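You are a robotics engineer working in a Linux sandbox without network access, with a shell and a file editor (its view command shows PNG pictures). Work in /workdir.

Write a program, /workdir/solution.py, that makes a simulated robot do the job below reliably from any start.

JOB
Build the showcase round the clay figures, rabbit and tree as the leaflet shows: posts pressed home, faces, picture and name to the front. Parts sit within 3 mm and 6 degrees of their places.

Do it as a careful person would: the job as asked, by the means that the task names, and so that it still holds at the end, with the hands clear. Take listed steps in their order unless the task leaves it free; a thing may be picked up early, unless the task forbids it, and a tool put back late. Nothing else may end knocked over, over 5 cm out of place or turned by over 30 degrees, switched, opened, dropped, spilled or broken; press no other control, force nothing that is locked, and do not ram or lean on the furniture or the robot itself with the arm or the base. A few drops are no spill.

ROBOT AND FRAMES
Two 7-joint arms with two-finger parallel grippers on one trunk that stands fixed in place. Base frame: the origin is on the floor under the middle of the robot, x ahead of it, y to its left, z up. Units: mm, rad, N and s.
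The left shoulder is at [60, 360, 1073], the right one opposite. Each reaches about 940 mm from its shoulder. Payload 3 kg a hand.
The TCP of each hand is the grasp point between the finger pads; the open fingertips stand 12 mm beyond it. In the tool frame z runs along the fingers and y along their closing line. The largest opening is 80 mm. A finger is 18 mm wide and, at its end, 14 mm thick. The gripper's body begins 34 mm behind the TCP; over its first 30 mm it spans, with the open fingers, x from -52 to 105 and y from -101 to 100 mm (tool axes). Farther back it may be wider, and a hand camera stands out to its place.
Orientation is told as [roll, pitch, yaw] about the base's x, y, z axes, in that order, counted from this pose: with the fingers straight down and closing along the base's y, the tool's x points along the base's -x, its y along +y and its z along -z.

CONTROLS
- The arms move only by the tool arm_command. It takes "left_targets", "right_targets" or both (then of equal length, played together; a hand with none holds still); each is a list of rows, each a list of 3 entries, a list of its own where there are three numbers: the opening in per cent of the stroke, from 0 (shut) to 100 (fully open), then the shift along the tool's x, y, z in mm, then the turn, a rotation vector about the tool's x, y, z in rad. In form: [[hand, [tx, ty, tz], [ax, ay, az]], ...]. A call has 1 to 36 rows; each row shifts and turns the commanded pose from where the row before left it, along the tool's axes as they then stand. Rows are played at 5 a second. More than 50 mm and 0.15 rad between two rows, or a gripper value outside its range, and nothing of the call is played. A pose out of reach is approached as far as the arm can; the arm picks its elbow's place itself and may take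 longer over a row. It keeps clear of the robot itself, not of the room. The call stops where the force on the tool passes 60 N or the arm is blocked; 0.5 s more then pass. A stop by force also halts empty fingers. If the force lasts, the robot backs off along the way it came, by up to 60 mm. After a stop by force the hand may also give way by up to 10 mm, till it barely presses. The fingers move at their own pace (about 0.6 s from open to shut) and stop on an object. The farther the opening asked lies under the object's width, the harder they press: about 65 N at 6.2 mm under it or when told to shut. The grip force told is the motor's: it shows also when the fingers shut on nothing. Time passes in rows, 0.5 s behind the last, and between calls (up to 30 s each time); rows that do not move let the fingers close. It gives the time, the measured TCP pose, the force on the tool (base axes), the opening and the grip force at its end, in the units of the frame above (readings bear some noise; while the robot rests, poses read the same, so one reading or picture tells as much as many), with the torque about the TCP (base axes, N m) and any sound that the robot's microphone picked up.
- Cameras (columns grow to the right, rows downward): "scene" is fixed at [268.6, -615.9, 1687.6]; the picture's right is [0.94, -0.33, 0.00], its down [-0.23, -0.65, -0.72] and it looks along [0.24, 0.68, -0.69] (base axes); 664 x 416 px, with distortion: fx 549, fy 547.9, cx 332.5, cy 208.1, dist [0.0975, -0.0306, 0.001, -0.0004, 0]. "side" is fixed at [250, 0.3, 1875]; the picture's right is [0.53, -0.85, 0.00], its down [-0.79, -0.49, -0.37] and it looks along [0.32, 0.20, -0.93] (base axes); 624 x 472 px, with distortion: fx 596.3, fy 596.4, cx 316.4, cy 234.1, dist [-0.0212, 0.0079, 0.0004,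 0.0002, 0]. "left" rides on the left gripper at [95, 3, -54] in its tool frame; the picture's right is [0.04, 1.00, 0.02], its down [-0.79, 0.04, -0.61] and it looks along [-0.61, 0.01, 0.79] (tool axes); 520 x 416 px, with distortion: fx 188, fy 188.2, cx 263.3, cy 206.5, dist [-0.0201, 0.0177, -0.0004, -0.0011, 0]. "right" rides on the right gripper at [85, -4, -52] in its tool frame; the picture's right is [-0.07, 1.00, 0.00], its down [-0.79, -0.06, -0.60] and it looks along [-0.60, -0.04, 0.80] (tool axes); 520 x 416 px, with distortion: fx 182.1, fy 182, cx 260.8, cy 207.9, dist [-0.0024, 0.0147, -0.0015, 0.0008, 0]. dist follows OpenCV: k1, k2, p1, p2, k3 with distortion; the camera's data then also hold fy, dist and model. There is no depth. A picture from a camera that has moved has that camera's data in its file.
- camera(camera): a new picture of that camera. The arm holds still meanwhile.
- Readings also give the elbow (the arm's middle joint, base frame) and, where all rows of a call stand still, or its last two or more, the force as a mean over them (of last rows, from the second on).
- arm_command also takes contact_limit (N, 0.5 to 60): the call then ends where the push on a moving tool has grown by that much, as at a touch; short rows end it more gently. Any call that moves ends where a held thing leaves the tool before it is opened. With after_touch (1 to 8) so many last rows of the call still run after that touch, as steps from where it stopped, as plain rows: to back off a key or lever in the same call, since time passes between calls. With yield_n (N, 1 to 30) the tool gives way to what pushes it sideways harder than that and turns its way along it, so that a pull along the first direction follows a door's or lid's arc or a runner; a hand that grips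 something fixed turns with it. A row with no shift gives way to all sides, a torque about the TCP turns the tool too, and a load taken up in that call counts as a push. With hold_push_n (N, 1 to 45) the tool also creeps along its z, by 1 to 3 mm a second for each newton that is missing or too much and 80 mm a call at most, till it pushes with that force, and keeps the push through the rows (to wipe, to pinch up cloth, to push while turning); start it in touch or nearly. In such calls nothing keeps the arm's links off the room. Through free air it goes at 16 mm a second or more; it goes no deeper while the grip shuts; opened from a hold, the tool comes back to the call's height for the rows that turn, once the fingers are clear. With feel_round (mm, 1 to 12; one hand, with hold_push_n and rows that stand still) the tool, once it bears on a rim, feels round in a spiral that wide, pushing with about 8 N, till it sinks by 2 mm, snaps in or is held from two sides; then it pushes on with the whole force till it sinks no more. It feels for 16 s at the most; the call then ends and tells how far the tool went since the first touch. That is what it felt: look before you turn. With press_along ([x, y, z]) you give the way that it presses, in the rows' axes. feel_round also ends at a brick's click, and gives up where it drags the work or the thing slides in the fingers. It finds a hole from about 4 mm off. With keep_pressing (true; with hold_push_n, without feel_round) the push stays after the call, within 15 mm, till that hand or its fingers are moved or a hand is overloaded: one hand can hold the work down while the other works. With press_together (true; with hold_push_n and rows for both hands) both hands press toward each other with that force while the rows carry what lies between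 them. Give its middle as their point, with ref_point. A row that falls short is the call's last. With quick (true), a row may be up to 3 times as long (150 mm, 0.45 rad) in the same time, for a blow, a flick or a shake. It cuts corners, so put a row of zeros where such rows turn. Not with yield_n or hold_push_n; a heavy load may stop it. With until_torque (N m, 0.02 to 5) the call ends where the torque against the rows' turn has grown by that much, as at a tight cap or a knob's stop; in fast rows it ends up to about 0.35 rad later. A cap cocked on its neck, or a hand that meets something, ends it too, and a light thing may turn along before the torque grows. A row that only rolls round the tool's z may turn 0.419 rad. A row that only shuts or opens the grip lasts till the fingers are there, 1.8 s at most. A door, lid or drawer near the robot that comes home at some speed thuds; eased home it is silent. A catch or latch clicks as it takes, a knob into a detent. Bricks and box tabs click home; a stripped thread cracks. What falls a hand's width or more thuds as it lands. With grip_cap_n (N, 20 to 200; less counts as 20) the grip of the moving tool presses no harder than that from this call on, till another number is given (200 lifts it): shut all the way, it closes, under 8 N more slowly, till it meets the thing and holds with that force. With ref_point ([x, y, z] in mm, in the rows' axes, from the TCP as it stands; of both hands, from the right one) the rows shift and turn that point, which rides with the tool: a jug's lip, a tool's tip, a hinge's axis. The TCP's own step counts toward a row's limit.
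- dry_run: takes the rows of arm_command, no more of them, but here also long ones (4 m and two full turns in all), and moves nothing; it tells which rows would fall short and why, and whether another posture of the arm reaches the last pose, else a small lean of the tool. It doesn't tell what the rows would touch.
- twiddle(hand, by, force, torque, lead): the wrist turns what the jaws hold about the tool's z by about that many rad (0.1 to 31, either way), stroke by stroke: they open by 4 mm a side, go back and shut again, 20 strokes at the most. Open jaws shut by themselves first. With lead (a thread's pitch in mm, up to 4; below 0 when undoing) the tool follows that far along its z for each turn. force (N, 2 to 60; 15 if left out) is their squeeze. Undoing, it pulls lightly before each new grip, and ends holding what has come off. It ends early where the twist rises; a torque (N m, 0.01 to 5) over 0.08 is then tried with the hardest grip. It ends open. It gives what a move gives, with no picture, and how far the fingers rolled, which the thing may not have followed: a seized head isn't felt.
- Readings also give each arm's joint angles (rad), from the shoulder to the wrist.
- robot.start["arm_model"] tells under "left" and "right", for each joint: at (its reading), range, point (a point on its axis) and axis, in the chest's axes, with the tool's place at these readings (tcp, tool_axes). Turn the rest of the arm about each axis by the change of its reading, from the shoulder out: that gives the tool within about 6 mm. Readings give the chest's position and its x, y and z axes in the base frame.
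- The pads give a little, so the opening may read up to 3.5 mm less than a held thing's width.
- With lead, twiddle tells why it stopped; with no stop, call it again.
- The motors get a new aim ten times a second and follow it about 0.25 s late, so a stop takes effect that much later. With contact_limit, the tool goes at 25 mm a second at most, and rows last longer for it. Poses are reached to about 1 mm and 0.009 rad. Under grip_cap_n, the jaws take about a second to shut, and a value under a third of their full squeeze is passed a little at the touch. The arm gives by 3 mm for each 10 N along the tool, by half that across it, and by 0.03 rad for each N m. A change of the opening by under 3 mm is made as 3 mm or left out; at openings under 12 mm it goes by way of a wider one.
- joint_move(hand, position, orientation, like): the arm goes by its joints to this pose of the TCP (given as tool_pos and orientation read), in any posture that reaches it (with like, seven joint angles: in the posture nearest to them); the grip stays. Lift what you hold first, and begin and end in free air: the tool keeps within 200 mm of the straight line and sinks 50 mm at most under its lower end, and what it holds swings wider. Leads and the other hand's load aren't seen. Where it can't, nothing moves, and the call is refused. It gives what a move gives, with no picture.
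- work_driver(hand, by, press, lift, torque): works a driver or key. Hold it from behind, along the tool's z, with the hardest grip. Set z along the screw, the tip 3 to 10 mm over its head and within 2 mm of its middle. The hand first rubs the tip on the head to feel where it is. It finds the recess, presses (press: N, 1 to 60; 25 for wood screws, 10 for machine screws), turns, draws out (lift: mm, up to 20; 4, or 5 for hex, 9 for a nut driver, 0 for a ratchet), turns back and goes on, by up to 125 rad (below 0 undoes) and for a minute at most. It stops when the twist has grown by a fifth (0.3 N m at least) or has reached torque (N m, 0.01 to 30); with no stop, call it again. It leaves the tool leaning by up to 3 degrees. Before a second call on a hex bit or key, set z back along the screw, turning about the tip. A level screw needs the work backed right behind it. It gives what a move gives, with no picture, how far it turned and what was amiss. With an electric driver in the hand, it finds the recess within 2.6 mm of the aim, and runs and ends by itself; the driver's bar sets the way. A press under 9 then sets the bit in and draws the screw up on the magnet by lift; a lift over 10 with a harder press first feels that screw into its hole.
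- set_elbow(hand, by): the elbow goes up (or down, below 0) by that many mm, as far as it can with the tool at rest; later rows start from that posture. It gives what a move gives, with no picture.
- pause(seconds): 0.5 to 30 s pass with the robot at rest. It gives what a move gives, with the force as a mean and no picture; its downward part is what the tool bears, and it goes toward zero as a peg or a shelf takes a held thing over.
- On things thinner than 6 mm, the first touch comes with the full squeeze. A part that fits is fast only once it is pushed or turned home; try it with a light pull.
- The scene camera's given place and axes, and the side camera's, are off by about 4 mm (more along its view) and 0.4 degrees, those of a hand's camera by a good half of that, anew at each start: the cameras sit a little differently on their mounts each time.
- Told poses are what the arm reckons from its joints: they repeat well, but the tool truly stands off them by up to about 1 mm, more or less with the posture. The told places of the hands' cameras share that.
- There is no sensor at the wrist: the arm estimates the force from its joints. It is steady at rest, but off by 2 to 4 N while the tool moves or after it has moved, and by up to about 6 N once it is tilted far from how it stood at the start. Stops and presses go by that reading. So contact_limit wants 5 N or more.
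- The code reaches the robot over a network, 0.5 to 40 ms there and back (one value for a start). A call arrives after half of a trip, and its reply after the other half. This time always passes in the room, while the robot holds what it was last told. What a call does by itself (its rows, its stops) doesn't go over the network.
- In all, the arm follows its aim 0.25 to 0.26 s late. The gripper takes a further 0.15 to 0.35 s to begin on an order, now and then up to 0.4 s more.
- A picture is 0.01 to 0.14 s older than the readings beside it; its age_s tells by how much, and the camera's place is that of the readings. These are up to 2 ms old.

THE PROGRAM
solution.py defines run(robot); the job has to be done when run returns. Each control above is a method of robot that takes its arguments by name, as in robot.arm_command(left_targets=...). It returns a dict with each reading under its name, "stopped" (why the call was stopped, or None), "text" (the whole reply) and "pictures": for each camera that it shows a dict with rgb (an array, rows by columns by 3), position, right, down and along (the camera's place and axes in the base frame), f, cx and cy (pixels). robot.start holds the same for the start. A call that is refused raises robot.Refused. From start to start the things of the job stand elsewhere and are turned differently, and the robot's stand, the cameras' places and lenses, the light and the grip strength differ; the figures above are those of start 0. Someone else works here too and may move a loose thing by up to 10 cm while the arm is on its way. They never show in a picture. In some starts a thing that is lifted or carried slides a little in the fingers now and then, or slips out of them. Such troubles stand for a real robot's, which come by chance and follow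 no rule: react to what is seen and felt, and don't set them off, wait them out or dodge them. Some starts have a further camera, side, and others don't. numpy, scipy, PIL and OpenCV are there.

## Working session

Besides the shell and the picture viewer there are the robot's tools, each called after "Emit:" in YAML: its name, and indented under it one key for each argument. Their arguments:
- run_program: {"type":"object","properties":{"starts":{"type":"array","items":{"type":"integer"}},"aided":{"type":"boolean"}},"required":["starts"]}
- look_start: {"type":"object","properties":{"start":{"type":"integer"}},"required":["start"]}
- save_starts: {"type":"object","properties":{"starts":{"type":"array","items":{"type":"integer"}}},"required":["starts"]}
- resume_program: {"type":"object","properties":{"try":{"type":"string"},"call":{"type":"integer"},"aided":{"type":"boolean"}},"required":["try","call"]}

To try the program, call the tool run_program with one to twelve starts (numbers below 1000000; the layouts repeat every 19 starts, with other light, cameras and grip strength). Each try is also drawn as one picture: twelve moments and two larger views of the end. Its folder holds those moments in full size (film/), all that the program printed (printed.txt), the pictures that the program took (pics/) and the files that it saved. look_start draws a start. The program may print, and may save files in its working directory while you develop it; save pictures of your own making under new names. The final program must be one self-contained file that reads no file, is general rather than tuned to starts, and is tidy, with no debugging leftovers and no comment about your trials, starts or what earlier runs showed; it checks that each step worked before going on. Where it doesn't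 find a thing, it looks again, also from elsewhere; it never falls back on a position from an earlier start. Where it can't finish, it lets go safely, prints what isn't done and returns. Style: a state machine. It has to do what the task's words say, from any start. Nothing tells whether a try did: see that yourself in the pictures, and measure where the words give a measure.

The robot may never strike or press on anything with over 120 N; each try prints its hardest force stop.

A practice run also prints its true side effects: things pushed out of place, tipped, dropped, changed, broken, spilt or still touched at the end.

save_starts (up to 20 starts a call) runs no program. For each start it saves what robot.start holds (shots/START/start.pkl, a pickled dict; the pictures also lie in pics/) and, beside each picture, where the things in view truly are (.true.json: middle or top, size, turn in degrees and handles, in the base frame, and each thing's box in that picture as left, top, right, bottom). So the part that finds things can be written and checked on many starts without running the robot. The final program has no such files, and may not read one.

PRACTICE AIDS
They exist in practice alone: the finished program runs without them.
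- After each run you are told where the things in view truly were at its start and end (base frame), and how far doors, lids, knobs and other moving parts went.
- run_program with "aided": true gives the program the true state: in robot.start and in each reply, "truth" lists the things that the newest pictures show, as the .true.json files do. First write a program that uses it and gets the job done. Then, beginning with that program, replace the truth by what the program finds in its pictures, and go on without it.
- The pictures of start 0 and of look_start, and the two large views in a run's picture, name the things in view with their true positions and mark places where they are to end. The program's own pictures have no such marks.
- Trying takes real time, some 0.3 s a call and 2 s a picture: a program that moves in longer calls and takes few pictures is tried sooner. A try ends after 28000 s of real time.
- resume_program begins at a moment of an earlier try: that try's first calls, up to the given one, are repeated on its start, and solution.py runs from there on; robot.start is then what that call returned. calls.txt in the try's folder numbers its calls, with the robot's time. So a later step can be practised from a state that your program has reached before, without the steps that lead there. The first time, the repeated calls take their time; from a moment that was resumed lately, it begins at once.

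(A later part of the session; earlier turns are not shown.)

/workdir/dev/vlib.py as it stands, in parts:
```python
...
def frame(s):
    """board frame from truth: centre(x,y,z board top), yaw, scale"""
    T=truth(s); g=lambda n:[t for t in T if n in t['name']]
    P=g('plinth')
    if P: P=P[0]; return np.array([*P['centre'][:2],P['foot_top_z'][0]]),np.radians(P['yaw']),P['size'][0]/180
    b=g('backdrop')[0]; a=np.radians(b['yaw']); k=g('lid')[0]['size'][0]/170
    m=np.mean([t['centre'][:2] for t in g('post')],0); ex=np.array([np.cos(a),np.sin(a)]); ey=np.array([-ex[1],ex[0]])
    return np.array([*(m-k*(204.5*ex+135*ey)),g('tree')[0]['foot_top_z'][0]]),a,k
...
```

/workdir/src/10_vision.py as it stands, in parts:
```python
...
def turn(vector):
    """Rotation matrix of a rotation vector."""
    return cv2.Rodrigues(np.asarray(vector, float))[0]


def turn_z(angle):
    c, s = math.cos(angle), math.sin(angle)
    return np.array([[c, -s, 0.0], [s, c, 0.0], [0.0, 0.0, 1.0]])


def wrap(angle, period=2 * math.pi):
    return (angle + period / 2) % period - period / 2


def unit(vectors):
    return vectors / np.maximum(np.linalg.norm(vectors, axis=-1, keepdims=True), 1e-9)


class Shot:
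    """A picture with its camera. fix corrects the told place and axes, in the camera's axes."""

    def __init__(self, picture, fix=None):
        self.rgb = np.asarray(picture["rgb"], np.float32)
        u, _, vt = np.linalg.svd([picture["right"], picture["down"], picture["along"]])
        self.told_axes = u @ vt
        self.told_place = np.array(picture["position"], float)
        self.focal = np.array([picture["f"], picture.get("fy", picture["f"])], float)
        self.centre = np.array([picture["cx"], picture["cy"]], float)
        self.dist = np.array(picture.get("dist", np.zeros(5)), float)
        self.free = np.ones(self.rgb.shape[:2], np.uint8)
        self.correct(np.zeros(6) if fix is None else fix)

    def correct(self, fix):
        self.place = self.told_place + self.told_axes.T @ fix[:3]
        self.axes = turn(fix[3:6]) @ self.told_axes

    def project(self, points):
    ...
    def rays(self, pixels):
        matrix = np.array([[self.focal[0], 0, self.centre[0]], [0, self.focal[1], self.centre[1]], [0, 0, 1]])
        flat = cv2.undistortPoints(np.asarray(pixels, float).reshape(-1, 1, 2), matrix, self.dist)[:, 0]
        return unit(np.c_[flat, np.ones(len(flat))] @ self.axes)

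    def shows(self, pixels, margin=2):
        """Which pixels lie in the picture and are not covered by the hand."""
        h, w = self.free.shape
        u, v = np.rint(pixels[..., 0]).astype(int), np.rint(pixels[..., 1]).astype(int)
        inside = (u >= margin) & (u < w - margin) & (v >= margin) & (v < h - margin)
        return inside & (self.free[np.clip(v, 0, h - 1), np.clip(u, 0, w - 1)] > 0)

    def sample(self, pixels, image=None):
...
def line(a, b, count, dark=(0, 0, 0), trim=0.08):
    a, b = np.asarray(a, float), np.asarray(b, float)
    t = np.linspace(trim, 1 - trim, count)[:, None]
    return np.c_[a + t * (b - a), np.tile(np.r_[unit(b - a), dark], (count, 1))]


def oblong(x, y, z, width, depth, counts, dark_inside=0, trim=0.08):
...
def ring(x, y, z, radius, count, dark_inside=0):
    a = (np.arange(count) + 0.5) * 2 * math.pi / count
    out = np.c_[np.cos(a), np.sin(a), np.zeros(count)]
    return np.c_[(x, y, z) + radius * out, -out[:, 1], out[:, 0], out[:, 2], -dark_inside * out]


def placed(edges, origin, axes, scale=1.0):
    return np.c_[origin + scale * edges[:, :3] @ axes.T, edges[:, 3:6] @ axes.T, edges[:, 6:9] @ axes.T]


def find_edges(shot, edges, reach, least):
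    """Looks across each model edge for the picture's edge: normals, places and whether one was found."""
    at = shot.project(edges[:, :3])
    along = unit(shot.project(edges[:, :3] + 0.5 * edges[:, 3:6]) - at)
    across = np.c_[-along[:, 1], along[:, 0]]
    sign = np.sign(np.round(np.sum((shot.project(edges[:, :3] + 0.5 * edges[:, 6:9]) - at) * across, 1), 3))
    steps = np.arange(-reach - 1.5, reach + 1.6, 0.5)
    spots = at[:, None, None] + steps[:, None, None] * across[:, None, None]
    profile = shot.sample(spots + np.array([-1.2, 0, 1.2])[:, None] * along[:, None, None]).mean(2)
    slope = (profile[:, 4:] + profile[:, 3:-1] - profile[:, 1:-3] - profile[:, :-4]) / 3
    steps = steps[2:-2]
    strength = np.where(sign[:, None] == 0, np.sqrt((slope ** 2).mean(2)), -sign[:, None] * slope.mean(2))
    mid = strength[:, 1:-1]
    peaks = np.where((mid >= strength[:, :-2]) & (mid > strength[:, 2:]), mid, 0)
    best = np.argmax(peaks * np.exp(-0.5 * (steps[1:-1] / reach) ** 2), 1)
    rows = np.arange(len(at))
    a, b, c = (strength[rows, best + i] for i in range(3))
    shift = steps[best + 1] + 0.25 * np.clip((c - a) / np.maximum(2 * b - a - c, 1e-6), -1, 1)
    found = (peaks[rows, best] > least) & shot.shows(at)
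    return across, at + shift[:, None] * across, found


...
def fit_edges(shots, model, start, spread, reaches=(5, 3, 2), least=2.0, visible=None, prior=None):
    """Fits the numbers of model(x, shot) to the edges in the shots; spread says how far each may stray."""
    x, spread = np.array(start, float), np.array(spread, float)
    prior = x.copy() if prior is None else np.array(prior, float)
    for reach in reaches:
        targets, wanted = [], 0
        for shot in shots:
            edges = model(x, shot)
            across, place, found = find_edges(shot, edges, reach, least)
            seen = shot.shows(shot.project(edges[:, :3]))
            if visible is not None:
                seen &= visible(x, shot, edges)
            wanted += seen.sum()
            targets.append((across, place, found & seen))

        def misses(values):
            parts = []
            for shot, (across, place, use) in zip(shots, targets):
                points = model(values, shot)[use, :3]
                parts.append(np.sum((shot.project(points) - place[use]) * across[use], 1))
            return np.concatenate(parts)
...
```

View /workdir/v/a.png

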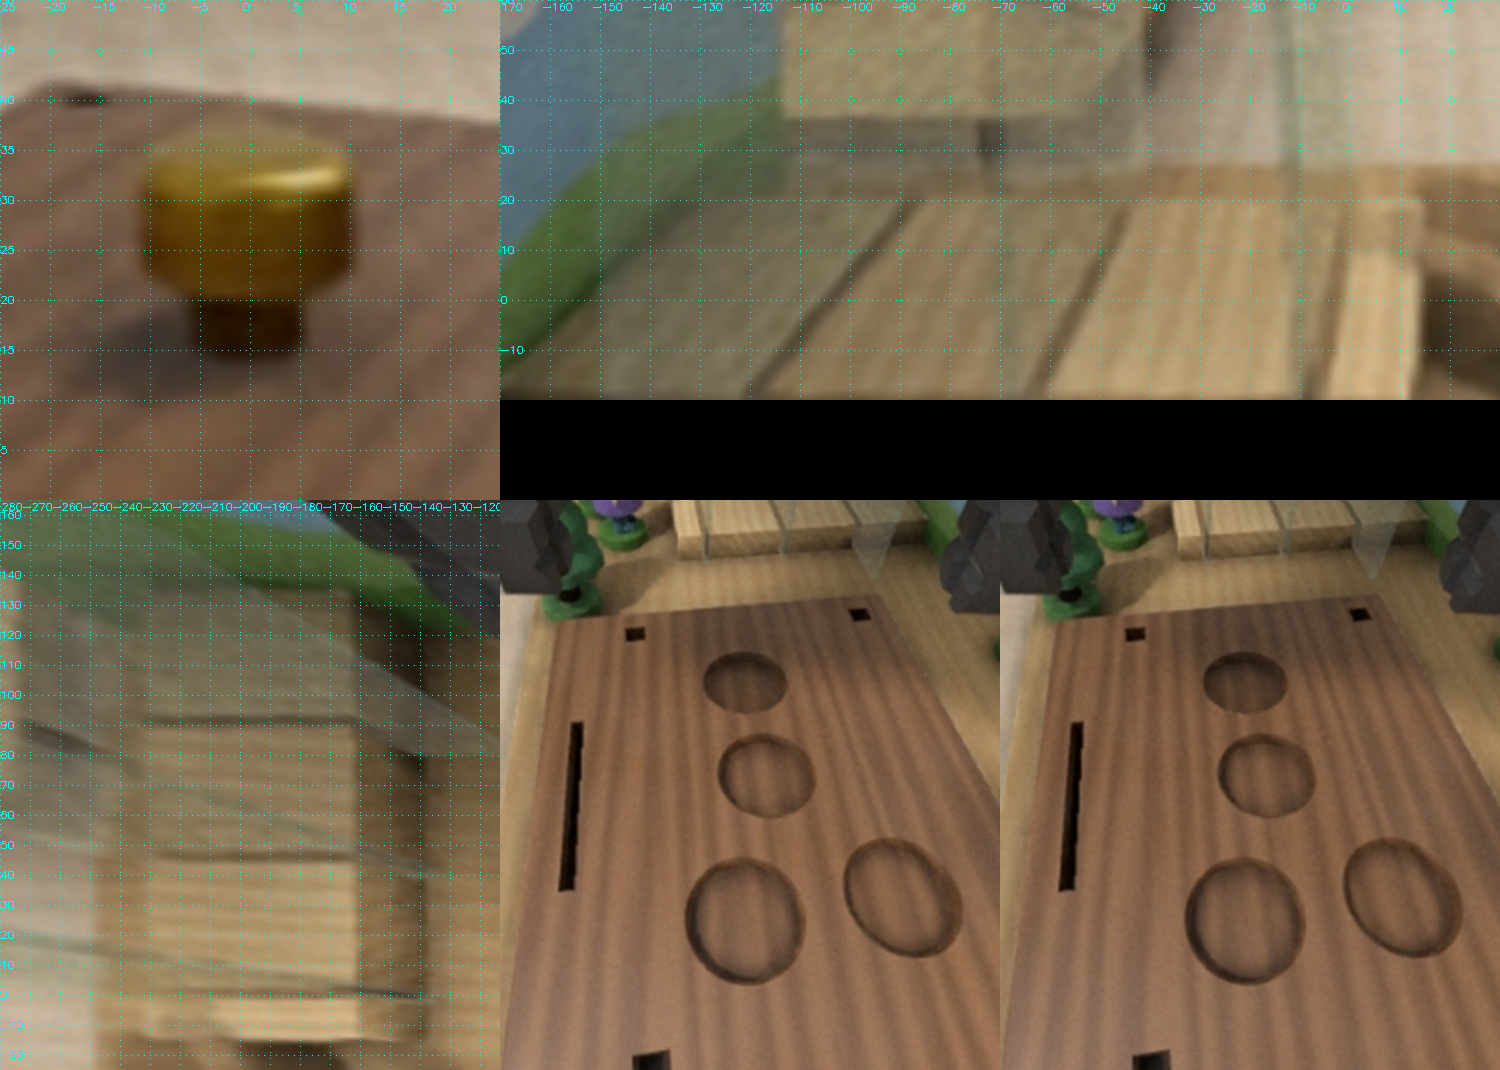

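```bash
cd /workdir
cat > src/20_arm.py <<'E'


# ---------------------------------------------------------------- arms

# A pose is [x, y, z, yaw, lean_x, lean_y]: the tool is turned about the vertical by yaw,
# which is not wrapped, and then leant by a level rotation vector.

FINGERS_DOWN = np.diag([-1.0, 1.0, -1.0])
UP = np.array([0.0, 0.0, 1.0])
STROKE = 80.0


class Trouble(Exception):
    """A step did not work out."""


def axes_of(pose):
    return turn([pose[4], pose[5], 0]) @ turn_z(pose[3]) @ FINGERS_DOWN


def lean_toward(direction):
    """The level rotation vector that turns the vertical into this direction."""
    pivot = np.cross(UP, direction)
    return unit(pivot) * math.atan2(np.linalg.norm(pivot), direction[2])


def pose_of(place, axes, near_yaw=0.0):
    lean = lean_toward(-axes[:, 2])
    rest = turn(-lean) @ axes @ FINGERS_DOWN
    return np.r_[place, near_yaw + wrap(math.atan2(rest[1, 0], rest[0, 0]) - near_yaw), lean[:2]]


def shifted(pose, shift):
    return np.r_[pose[:3] + shift, pose[3:]]


def at_height(pose, z):
    return np.r_[pose[:2], z, pose[3:]]


def corners(low, high):
    return np.array(list(itertools.product(*zip(low, high))), float)


def finger_edges(opening):
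    """The edges of the pads that the hand's own camera sees, in the tool's axes."""
    rows = []
    for s in (-1, 1):
        inner, back, outer = (s * (opening / 2 + d) for d in (0, 9.37, 14.28))
        rows += [line((8.8, back, -5.4), (8.8, back, 9.75), 8, (0, -s, 0), 0.15),
                 line((8.8, inner, 9.75), (8.8, back, 9.75), 5, (0, 0, -1), 0.25),
                 line((-8.8, inner, -5.4), (-8.8, back, -5.4), 5, (1, 0, 0), 0.25),
                 line((8.8, outer, -5.4), (8.8, outer, 9.75), 5, trim=0.15)]
    return np.vstack(rows)


class Arm:
    """One arm with its gripper and camera."""

    def __init__(self, robot, side):
        self.robot, self.side = robot, side
        self.sign = 1 if side == "left" else -1
        model = robot.start["arm_model"][side]
        joints = np.array(model["point"], float)
        self.shoulder = joints[0] + robot.start["chest position"]
        self.span = np.linalg.norm(joints[3] - joints[0]) + np.linalg.norm(joints[4] - joints[3])
        to_wrist = np.array(model["tool_axes"]) @ (joints[4] - model["tcp"])
        self.wrist_back, self.wrist_aside = -to_wrist[2], math.hypot(*to_wrist[:2])
        self.pose = np.zeros(6)
        self.take(robot.start)
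        self.aim = self.pose.copy()
        self.asked = min(self.opening, STROKE)
        self.fix = np.zeros(6)
        self.mounts = []
        self.rest = np.array([380.0, self.sign * 470.0, self.shoulder[2] - 20, 0, 0, 0])

    def take(self, reply):
        def read(name):
            return np.array(reply[f"{self.side}_{name}"], float)

        roll, pitch, yaw = read("orientation")
        axes = turn_z(yaw) @ turn([0, pitch, 0]) @ turn([roll, 0, 0]) @ FINGERS_DOWN
        self.pose = pose_of(read("tool_pos"), axes, self.pose[3])
        self.force, self.torque = read("contact_force"), read("torque")
        self.opening = float(read("opening"))
        self.reply = reply

    def slack(self, pose):
        """How far the arm is from being fully stretched at this pose."""
        back = -axes_of(pose)[:, 2]
        way = self.shoulder - pose[:3] - self.wrist_back * back
        along = way @ back
        return self.span - math.hypot(along, np.linalg.norm(way - along * back) - self.wrist_aside)

    def twist(self, pose):
        """How far the last joint is from the middle of its range at this pose."""
        way = pose[:2] - self.shoulder[:2]
        return abs(pose[3] - math.atan2(way[1], way[0]) + self.sign * math.pi / 4)

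    def within_reach(self, pose, slack=22.0):
        """The pose, leant toward the shoulder no more than it takes to reach it."""
        pose = np.array(pose, float)
        step = 0.03 * np.cross(UP, unit((self.shoulder - pose[:3]) * [1, 1, 0]))[:2]
        for _ in range(18):
            if self.slack(pose) < slack:
                pose[4:] += step
        while self.slack(pose) < slack:
            pose[:2] += 5 * unit(self.shoulder[:2] - pose[:2])
        return pose

    def play(self, path, **options):
        """Sends the poses as rows, one each; returns why the arm stopped early, if it did."""
        for first in range(0, len(path), 36):
            rows, last, part = [], self.aim, path[first:first + 36]
            for pose in part:
                axes = axes_of(last)
                rows.append([100 * self.asked / STROKE, (axes.T @ (pose[:3] - last[:3])).tolist(),
                             cv2.Rodrigues(axes.T @ axes_of(pose))[0].ravel().tolist()])
                last = pose
            reply = self.robot.arm_command(**{f"{self.side}_targets": rows}, **options)
            self.pose[3] = (self.aim[3] + last[3]) / 2
            self.take(reply)
            self.aim = self.pose.copy() if reply["stopped"] else np.array(last, float)
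            if reply["stopped"]:
                return reply["stopped"]
        return None

    def path(self, *poses, step=40.0, eased=True):
        rows, last = [], self.aim
        for pose in poses:
            way = np.asarray(pose, float) - last
            size = max(np.linalg.norm(way[:3]) / step, (abs(way[3]) + np.linalg.norm(way[4:])) / 0.14)
            count = max(1, math.ceil(size))
            shares = np.r_[0.4, np.ones(count), 0.4] if eased and count > 1 else np.ones(count)
            rows += [last + way * t for t in np.cumsum(shares) / shares.sum()]
            last = rows[-1]
        return rows

    def move(self, *poses, step=40.0, settle=0):
        """Goes through free air along the poses and stands still for some rows."""
        rows = self.path(*poses, step=step)
        stopped = self.play(rows + [rows[-1]] * settle)
        miss = self.pose - rows[-1]
        if stopped or np.linalg.norm(miss[:3]) > 6 or np.linalg.norm(miss[3:]) > 0.06:
            self.aim = self.pose.copy()
            raise Trouble(f"the {self.side} arm did not get there ({stopped or 'it fell short'})")
        self.aim += 0.3 * miss

    def grip(self, opening, force=None):
        self.asked = float(np.clip(opening, 0, STROKE))
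        self.play([self.aim] * 2, **({} if force is None else {"grip_cap_n": force}))

    def look(self):
        """A picture of the hand's camera, with the fingers masked and the tool's pose beside it."""
        shot = Shot(self.robot.camera(camera=self.side)["pictures"][self.side], self.fix)
        self.mounts.append(shot.told_axes @ np.c_[axes_of(self.pose), self.pose[:3] - shot.told_place])
        mount = np.mean(self.mounts, 0)
        u, _, vt = np.linalg.svd(shot.told_axes.T @ mount[:, :3])
        shot.tool = Frame(shot.told_place + shot.told_axes.T @ mount[:, 3], u @ vt)
        shot.opening = self.opening
        half = self.opening / 2
        for s in (-1, 1):
            pad = corners((-10, half - 2, -8), (10, half + 17, 12))
            shank = np.vstack([corners((-11, half + 4, -6), (11, half + 18, -6)),
                               corners((-12, half + 9, -38), (12, half + 29, -21))])
            for body in (pad, shank):
                outline = shot.project(shot.tool.to_base(body * [1, s, 1]))
                cv2.fillConvexPoly(shot.free, cv2.convexHull(np.rint(outline).astype(np.int32)), 0)
        palm = shot.project(shot.tool.to_base(corners((-20, -100, -60), (22, 100, -33))))
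        cv2.fillConvexPoly(shot.free, cv2.convexHull(np.rint(palm).astype(np.int32)), 0)
        return shot
E
python3 - <<'E'
s=open('/workdir/src/10_vision.py').read()
s=s.replace('''class Shot:''','''class Frame:
    """Where a thing stands: its origin and axes in the base frame, and its size against the drawing's."""

    def __init__(self, origin, axes, scale=1.0):
        self.origin, self.axes, self.scale = np.array(origin, float), np.array(axes, float), scale

    @property
    def yaw(self):
        return math.atan2(self.axes[1, 0], self.axes[0, 0])

    def to_base(self, points):
        return self.origin + self.scale * np.asarray(points, float) @ self.axes.T

    def to_local(self, points):
        return (np.asarray(points, float) - self.origin) @ self.axes / self.scale

    def child(self, place, yaw=0.0, lean=(0.0, 0.0)):
        return Frame(self.to_base(place), self.axes @ turn([lean[0], lean[1], 0]) @ turn_z(yaw), self.scale)

    def edges(self, rows):
        return np.c_[self.to_base(rows[:, :3]), rows[:, 3:6] @ self.axes.T, rows[:, 6:9] @ self.axes.T]


class Shot:''')
a=s.index('def placed'); b=s.index('def find_edges')
open('/workdir/dev/vlib.py','a').write(s[a:b])
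s=s[:a]+s[b:]
s=s.replace("        self.correct(np.zeros(6)","        self.tool, self.opening = None, None\n        self.correct(np.zeros(6)")
open('/workdir/src/10_vision.py','w').write(s)
E
cat > src/00_head.py <<'E'
import itertools
import math
from collections import namedtuple

import cv2
import numpy as np


E
cat > src/30_plinth.py <<'E'


# ---------------------------------------------------------------- the plinth

# The kit's drawing, in mm at scale 1. The board's frame has its origin under the plinth's middle,
# x to the right as seen from the front, y to the back and z up.

PLINTH_TOP = 22.0
HOLES = [(-75, 60), (75, 60), (-75, -40), (75, -40)]
SLOT = (0, -62)
SEATS = {"pink figure": (-42, 2), "purple figure": (0, 2), "rabbit": (44, -13), "tree": (44, 32)}
PLINTH_EDGES = np.vstack(
    [oblong(x, y, PLINTH_TOP, 8.5, 8.5, (3, 3), 1, 0.3) for x, y in HOLES]
    + [oblong(*SLOT, PLINTH_TOP, 60.9, 4.55, (10, 0), 1, 0.1), oblong(*SLOT, PLINTH_TOP, 60.9, 4.55, (0, 2), 1, 0.45)]
    + [ring(x, y, PLINTH_TOP, 16.5, 16, 1) for x, y in SEATS.values()])


def plan_view(shot, frame, xs, ys, z):
    """The picture as it would look from above on a level plane, and where it shows that plane."""
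    x, y = np.meshgrid(xs, ys)
    pixels = shot.project(frame.to_base(np.stack([x, y, np.full(x.shape, z)], -1)))
    return shot.sample(pixels), shot.shows(pixels)


def dark_spots(view, valid, size):
    """How much darker than its surroundings each small spot of the view is."""
    light = np.log(np.maximum(view.mean(2), 0) + 12)
    disc = cv2.getStructuringElement(cv2.MORPH_ELLIPSE, (size, size))
    depth = cv2.morphologyEx(light, cv2.MORPH_BLACKHAT, disc) * valid
    return cv2.GaussianBlur(np.minimum(depth, 0.8).astype(np.float32), (0, 0), 1.0)


def slid(image, shift):
    """The image read at each pixel plus the shift."""
    matrix = np.array([[1, 0, shift[0]], [0, 1, shift[1]]], float)
    return cv2.warpAffine(image, matrix, image.shape[::-1], flags=cv2.INTER_LINEAR | cv2.WARP_INVERSE_MAP)


def spot_plinth(shot, z, middle, span):
    """Searches a level plane for the pattern of four holes and a slot: its score and the holes' pixels."""
    cell = 2.0
    xs, ys = (np.arange(m - s, m + s, cell) for m, s in zip(middle, span))
    spots = dark_spots(*plan_view(shot, Frame(np.zeros(3), np.eye(3)), xs, ys, z), 9)
    marks = np.array(HOLES + [(x, SLOT[1]) for x in (-22, 0, 22)], float)
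    plain = np.array([(-75, 10), (75, 10), (-35, 60), (0, 60), (-35, -40), (0, -40), (35, -45), (-55, -62), (55, -62)])
    best = (-1.0, None)
    for yaw in np.radians(np.arange(-120, -59, 2.0)):
        for scale in np.arange(0.84, 1.15, 0.03):
            form = scale * turn_z(yaw)[:2, :2]
            layers = np.array([slid(spots, form @ mark / cell) for mark in marks])
            clutter = np.mean([slid(spots, form @ mark / cell) for mark in plain], 0)
            score = (layers.mean(0) + layers.min(0)) / 2 - clutter
            row, column = np.unravel_index(np.argmax(score), score.shape)
            if score[row, column] > best[0]:
                best = (float(score[row, column]), marks[:4] @ form.T + (xs[column], ys[row]))
    return best[0], shot.project(np.c_[best[1], np.full(4, z)])


def board_from_sightings(sightings):
    """The board's frame from the holes' pixels in two or more pictures."""
    holes = []
    for index in range(4):
        normal, target = np.zeros((3, 3)), np.zeros(3)
        for shot, pixels in sightings:
            ray = shot.rays(pixels[index])[0]
            across = np.eye(3) - np.outer(ray, ray)
            normal, target = normal + across, target + across @ shot.place
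        holes.append(np.linalg.solve(normal, target))
    holes = np.array(holes)
    seen, drawn = holes[:, :2] @ [1, 1j], np.array(HOLES) @ [1, 1j]
    form = np.vdot(drawn - drawn.mean(), seen) / np.sum(np.abs(drawn - drawn.mean()) ** 2)
    origin = seen.mean() - form * drawn.mean()
    return Frame((origin.real, origin.imag, holes[:, 2].mean() - PLINTH_TOP * abs(form)),
                 turn_z(np.angle(form)), abs(form))


def calibrate(shots, board, fix, reaches):
    """Fits the board's frame and the camera's seat on the hand to the plinth's and the fingers' edges."""
    def frame_of(x):
        top = board.child((x[0], x[1], PLINTH_TOP + x[2]), x[3], x[4:6])
        return Frame(top.origin, top.axes, x[6]).child((0, 0, -PLINTH_TOP))

    def model(x, shot):
        shot.correct(x[7:])
        return np.vstack([frame_of(x).edges(PLINTH_EDGES), shot.tool.edges(finger_edges(shot.opening))])

    def visible(x, shot, edges):
        return shot.shows(shot.project(edges[:, :3])) | (np.arange(len(edges)) >= len(PLINTH_EDGES))

    board = Frame(board.origin, turn_z(board.yaw), board.scale)
    spread = [10, 10, 10, 0.05, 0.002, 0.002, 0.03, 4, 4, 8, 0.008, 0.008, 0.008]
    start = np.r_[np.zeros(6), board.scale, np.zeros(6)]
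    fit = fit_edges(shots, model, np.r_[start[:7], fix], spread, reaches, visible=visible, prior=start)
    return frame_of(fit.x), fit.x[7:], fit
E
python3 - <<'E'
s=open('/workdir/src/10_vision.py').read()
s=s.replace('''    def shows(self, pixels, margin=2):
        """Which pixels lie in the picture and are not covered by the hand."""
        h, w = self.free.shape
        u, v = np.rint(pixels[..., 0]).astype(int), np.rint(pixels[..., 1]).astype(int)
        inside = (u >= margin) & (u < w - margin) & (v >= margin) & (v < h - margin)
        return inside & (self.free[np.clip(v, 0, h - 1), np.clip(u, 0, w - 1)] > 0)
''','''    def holds(self, pixels):
        """Which pixels lie in the picture."""
        return np.all((pixels >= 2) & (pixels < np.array(self.free.shape[::-1]) - 3), -1)

    def shows(self, pixels):
        """Which pixels lie in the picture and are not covered by the hand."""
        inside = self.holds(pixels)
        at = np.rint(pixels * inside[..., None]).astype(int)
        return inside & (self.free[at[..., 1], at[..., 0]] > 0)
''')
s=s.replace("> least) & shot.shows(at)","> least) & shot.holds(at)")
s=s.replace('''            seen = shot.shows(shot.project(edges[:, :3]))
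            if visible is not None:
                seen &= visible(x, shot, edges)
''','''            pixels = shot.project(edges[:, :3])
            seen = shot.shows(pixels) if visible is None else shot.holds(pixels) & visible(x, shot, edges)
''')
open('/workdir/src/10_vision.py','w').write(s)
E
cat > dev/t1.py <<'E'
import sys,os,time; sys.path.insert(0,'dev')
from vlib import *
for s in sorted(map(int,os.listdir('shots')))[:22]:
    d=pickle.load(open(f'shots/{s}/start.pkl','rb')); c,a,k=frame(s); B=Frame(c,turn_z(a),k); o=[]
    for cam in('scene','left','right'):
        sh=Shot(d['pictures'][cam]); t=time.time(); sc,px=spot_plinth(sh,775,(640,30),(280,420))
        o.append('%s %.2f err %.1f'%(cam,sc,np.abs(px-sh.project(B.to_base(np.c_[HOLES,[22]*4]))).max()))
    print(s,o,'%.1fs'%(time.time()-t))
E
python3 dev/t1.py
```

```text
0 ['scene 0.48 err 4.3', 'left 0.44 err 2.0', 'right 0.13 err 323.7'] 1.5s
1 ['scene 0.57 err 2.3', 'left 0.22 err 6.1', 'right 0.54 err 6.5'] 1.4s
2 ['scene 0.51 err 3.8', 'left 0.42 err 3.0', 'right 0.53 err 1.6'] 1.4s
3 ['scene 0.56 err 4.5', 'left 0.22 err 1.8', 'right 0.52 err 0.8'] 1.5s
4 ['scene 0.51 err 3.0', 'left 0.41 err 1.6', 'right 0.45 err 1.0'] 1.5s
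5 ['scene 0.54 err 6.3', 'left 0.51 err 1.2', 'right 0.52 err 1.2'] 1.4s
6 ['scene 0.51 err 4.2', 'left 0.47 err 2.8', 'right 0.51 err 1.8'] 1.5s
7 ['scene 0.57 err 2.4', 'left 0.20 err 1.9', 'right 0.49 err 1.6'] 1.4s
8 ['scene 0.52 err 2.0', 'left 0.47 err 4.1', 'right 0.53 err 3.2'] 1.5s
9 ['scene 0.55 err 3.4', 'left 0.42 err 1.2', 'right 0.47 err 1.4'] 1.4s
10 ['scene 0.52 err 7.8', 'left 0.53 err 1.3', 'right 0.50 err 6.0'] 1.6s
11 ['scene 0.52 err 3.0', 'left 0.08 err 179.1', 'right 0.40 err 1.8'] 1.5s
12 ['scene 0.57 err 0.8', 'left 0.14 err 4.1', 'right 0.43 err 3.0'] 1.7s
13 ['scene 0.43 err 6.3', 'left 0.51 err 2.2', 'right 0.50 err 0.9'] 1.5s
14 ['scene 0.53 err 2.6', 'left 0.54 err 3.1', 'right 0.36 err 3.5'] 1.5s
15 ['scene 0.13 err 75.7', 'left 0.13 err 173.8', 'right 0.14 err 150.1'] 1.6s
16 ['scene 0.54 err 6.0', 'left 0.49 err 2.5', 'right 0.52 err 5.6'] 1.8s
17 ['scene 0.49 err 3.0', 'left 0.50 err 2.0', 'right 0.50 err 2.2'] 1.6s
18 ['scene 0.46 err 6.1', 'left 0.35 err 1.8', 'right 0.13 err 91.9'] 1.7s
19 ['scene 0.52 err 2.1', 'left 0.51 err 2.7', 'right 0.11 err 288.1'] 1.7s
20 ['scene 0.48 err 6.3', 'left 0.52 err 1.8', 'right 0.53 err 1.7'] 1.5s
23 ['scene 0.24 err 34.8', 'left 0.50 err 2.0', 'right 0.38 err 1.7'] 1.4s
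```

```bash
cd /workdir && ls && cat src/00_head.py src/10_vision.py
```

```text
dev
mont.py
pics
runs
shots
solution.py
src
start0
summ.py
summ2.py
v
import itertools
import math
from collections import namedtuple

import cv2
import numpy as np


# ---------------------------------------------------------------- pictures


def turn(vector):
    """Rotation matrix of a rotation vector."""
    return cv2.Rodrigues(np.asarray(vector, float))[0]


def turn_z(angle):
    c, s = math.cos(angle), math.sin(angle)
    return np.array([[c, -s, 0.0], [s, c, 0.0], [0.0, 0.0, 1.0]])


def wrap(angle, period=2 * math.pi):
    return (angle + period / 2) % period - period / 2


def unit(vectors):
    return vectors / np.maximum(np.linalg.norm(vectors, axis=-1, keepdims=True), 1e-9)


class Frame:
    """Where a thing stands: its origin and axes in the base frame, and its size against the drawing's."""

    def __init__(self, origin, axes, scale=1.0):
        self.origin, self.axes, self.scale = np.array(origin, float), np.array(axes, float), scale

    @property
    def yaw(self):
        return math.atan2(self.axes[1, 0], self.axes[0, 0])

    def to_base(self, points):
        return self.origin + self.scale * np.asarray(points, float) @ self.axes.T

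    def to_local(self, points):
        return (np.asarray(points, float) - self.origin) @ self.axes / self.scale

    def child(self, place, yaw=0.0, lean=(0.0, 0.0)):
        return Frame(self.to_base(place), self.axes @ turn([lean[0], lean[1], 0]) @ turn_z(yaw), self.scale)

    def edges(self, rows):
        return np.c_[self.to_base(rows[:, :3]), rows[:, 3:6] @ self.axes.T, rows[:, 6:9] @ self.axes.T]


class Shot:
    """A picture with its camera. fix corrects the told place and axes, in the camera's axes."""

    def __init__(self, picture, fix=None):
        self.rgb = np.asarray(picture["rgb"], np.float32)
        u, _, vt = np.linalg.svd([picture["right"], picture["down"], picture["along"]])
        self.told_axes = u @ vt
        self.told_place = np.array(picture["position"], float)
        self.focal = np.array([picture["f"], picture.get("fy", picture["f"])], float)
        self.centre = np.array([picture["cx"], picture["cy"]], float)
        self.dist = np.array(picture.get("dist", np.zeros(5)), float)
        self.free = np.ones(self.rgb.shape[:2], np.uint8)
        self.tool, self.opening = None, None
        self.correct(np.zeros(6) if fix is None else fix)

    def correct(self, fix):
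        self.place = self.told_place + self.told_axes.T @ fix[:3]
        self.axes = turn(fix[3:6]) @ self.told_axes

    def project(self, points):
        q = (np.asarray(points, float) - self.place) @ self.axes.T
        depth = np.maximum(q[..., 2], 1.0)
        x, y = np.clip(q[..., 0] / depth, -3, 3), np.clip(q[..., 1] / depth, -3, 3)
        k1, k2, p1, p2, k3 = self.dist
        r = np.minimum(x * x + y * y, 4.0)
        gain = 1 + r * (k1 + r * (k2 + r * k3))
        u = x * gain + 2 * p1 * x * y + p2 * (r + 2 * x * x)
        v = y * gain + p1 * (r + 2 * y * y) + 2 * p2 * x * y
        return np.stack([u, v], -1) * self.focal + self.centre

    def rays(self, pixels):
        matrix = np.array([[self.focal[0], 0, self.centre[0]], [0, self.focal[1], self.centre[1]], [0, 0, 1]])
        flat = cv2.undistortPoints(np.asarray(pixels, float).reshape(-1, 1, 2), matrix, self.dist)[:, 0]
        return unit(np.c_[flat, np.ones(len(flat))] @ self.axes)

    def holds(self, pixels):
        """Which pixels lie in the picture."""
        return np.all((pixels >= 2) & (pixels < np.array(self.free.shape[::-1]) - 3), -1)

    def shows(self, pixels):
        """Which pixels lie in the picture and are not covered by the hand."""
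        inside = self.holds(pixels)
        at = np.rint(pixels * inside[..., None]).astype(int)
        return inside & (self.free[at[..., 1], at[..., 0]] > 0)

    def sample(self, pixels, image=None):
        image = self.rgb if image is None else image
        flat = np.asarray(pixels, np.float32).reshape(-1, 2)
        padded = np.zeros((-(-len(flat) // 1024) * 1024, 2), np.float32)
        padded[:len(flat)] = flat
        out = cv2.remap(image, padded.reshape(-1, 1024, 2), None, cv2.INTER_CUBIC, borderMode=cv2.BORDER_REPLICATE)
        return out.reshape((-1,) + image.shape[2:])[:len(flat)].reshape(pixels.shape[:-1] + image.shape[2:])


# An edge model is an array with a row for each point: its place, the edge's direction there,
# and a direction toward the darker side (zero where that is not known).


def line(a, b, count, dark=(0, 0, 0), trim=0.08):
    a, b = np.asarray(a, float), np.asarray(b, float)
    t = np.linspace(trim, 1 - trim, count)[:, None]
    return np.c_[a + t * (b - a), np.tile(np.r_[unit(b - a), dark], (count, 1))]


def oblong(x, y, z, width, depth, counts, dark_inside=0, trim=0.08):
    w, d = width / 2, depth / 2
    rows = []
    for s in (-1, 1):
        rows.append(line((x - w, y + s * d, z), (x + w, y + s * d, z), counts[0], (0, -s * dark_inside, 0), trim))
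        rows.append(line((x + s * w, y - d, z), (x + s * w, y + d, z), counts[1], (-s * dark_inside, 0, 0), trim))
    return np.vstack(rows)


def ring(x, y, z, radius, count, dark_inside=0):
    a = (np.arange(count) + 0.5) * 2 * math.pi / count
    out = np.c_[np.cos(a), np.sin(a), np.zeros(count)]
    return np.c_[(x, y, z) + radius * out, -out[:, 1], out[:, 0], out[:, 2], -dark_inside * out]


def find_edges(shot, edges, reach, least):
    """Looks across each model edge for the picture's edge: normals, places and whether one was found."""
    at = shot.project(edges[:, :3])
    along = unit(shot.project(edges[:, :3] + 0.5 * edges[:, 3:6]) - at)
    across = np.c_[-along[:, 1], along[:, 0]]
    sign = np.sign(np.round(np.sum((shot.project(edges[:, :3] + 0.5 * edges[:, 6:9]) - at) * across, 1), 3))
    steps = np.arange(-reach - 1.5, reach + 1.6, 0.5)
    spots = at[:, None, None] + steps[:, None, None] * across[:, None, None]
    profile = shot.sample(spots + np.array([-1.2, 0, 1.2])[:, None] * along[:, None, None]).mean(2)
    slope = (profile[:, 4:] + profile[:, 3:-1] - profile[:, 1:-3] - profile[:, :-4]) / 3
    steps = steps[2:-2]
    strength = np.where(sign[:, None] == 0, np.sqrt((slope ** 2).mean(2)), -sign[:, None] * slope.mean(2))
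    mid = strength[:, 1:-1]
    peaks = np.where((mid >= strength[:, :-2]) & (mid > strength[:, 2:]), mid, 0)
    best = np.argmax(peaks * np.exp(-0.5 * (steps[1:-1] / reach) ** 2), 1)
    rows = np.arange(len(at))
    a, b, c = (strength[rows, best + i] for i in range(3))
    shift = steps[best + 1] + 0.25 * np.clip((c - a) / np.maximum(2 * b - a - c, 1e-6), -1, 1)
    found = (peaks[rows, best] > least) & shot.holds(at)
    return across, at + shift[:, None] * across, found


Fit = namedtuple("Fit", "x share rms spread")


def fit_edges(shots, model, start, spread, reaches=(5, 3, 2), least=2.0, visible=None, prior=None):
    """Fits the numbers of model(x, shot) to the edges in the shots; spread says how far each may stray."""
    x, spread = np.array(start, float), np.array(spread, float)
    prior = x.copy() if prior is None else np.array(prior, float)
    for reach in reaches:
        targets, wanted = [], 0
        for shot in shots:
            edges = model(x, shot)
            across, place, found = find_edges(shot, edges, reach, least)
            pixels = shot.project(edges[:, :3])
            seen = shot.shows(pixels) if visible is None else shot.holds(pixels) & visible(x, shot, edges)
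            wanted += seen.sum()
            targets.append((across, place, found & seen))

        def misses(values):
            parts = []
            for shot, (across, place, use) in zip(shots, targets):
                points = model(values, shot)[use, :3]
                parts.append(np.sum((shot.project(points) - place[use]) * across[use], 1))
            return np.concatenate(parts)

        miss = misses(x)
        jacobian = np.array([misses(x + step) - miss for step in np.diag(spread * 1e-3)]).T * 1e3
        change = np.zeros(len(x))
        for width in (reach, reach / 2, reach / 4, reach / 5):
            weight = 1 / (1 + ((miss + jacobian @ change) / width) ** 2) ** 2
            normal = jacobian.T @ (jacobian * weight[:, None]) + np.eye(len(x))
            change = -np.linalg.solve(normal, jacobian.T @ (weight * miss) + (x - prior) / spread)
        x = x + change * spread
    miss = misses(x)
    good = np.abs(miss) < 0.8
    rms = float(np.sqrt(np.mean(miss[good] ** 2))) if good.any() else 9.0
    return Fit(x, good.sum() / max(wanted, 12), rms, np.sqrt(np.diag(np.linalg.inv(normal))) * spread)
```

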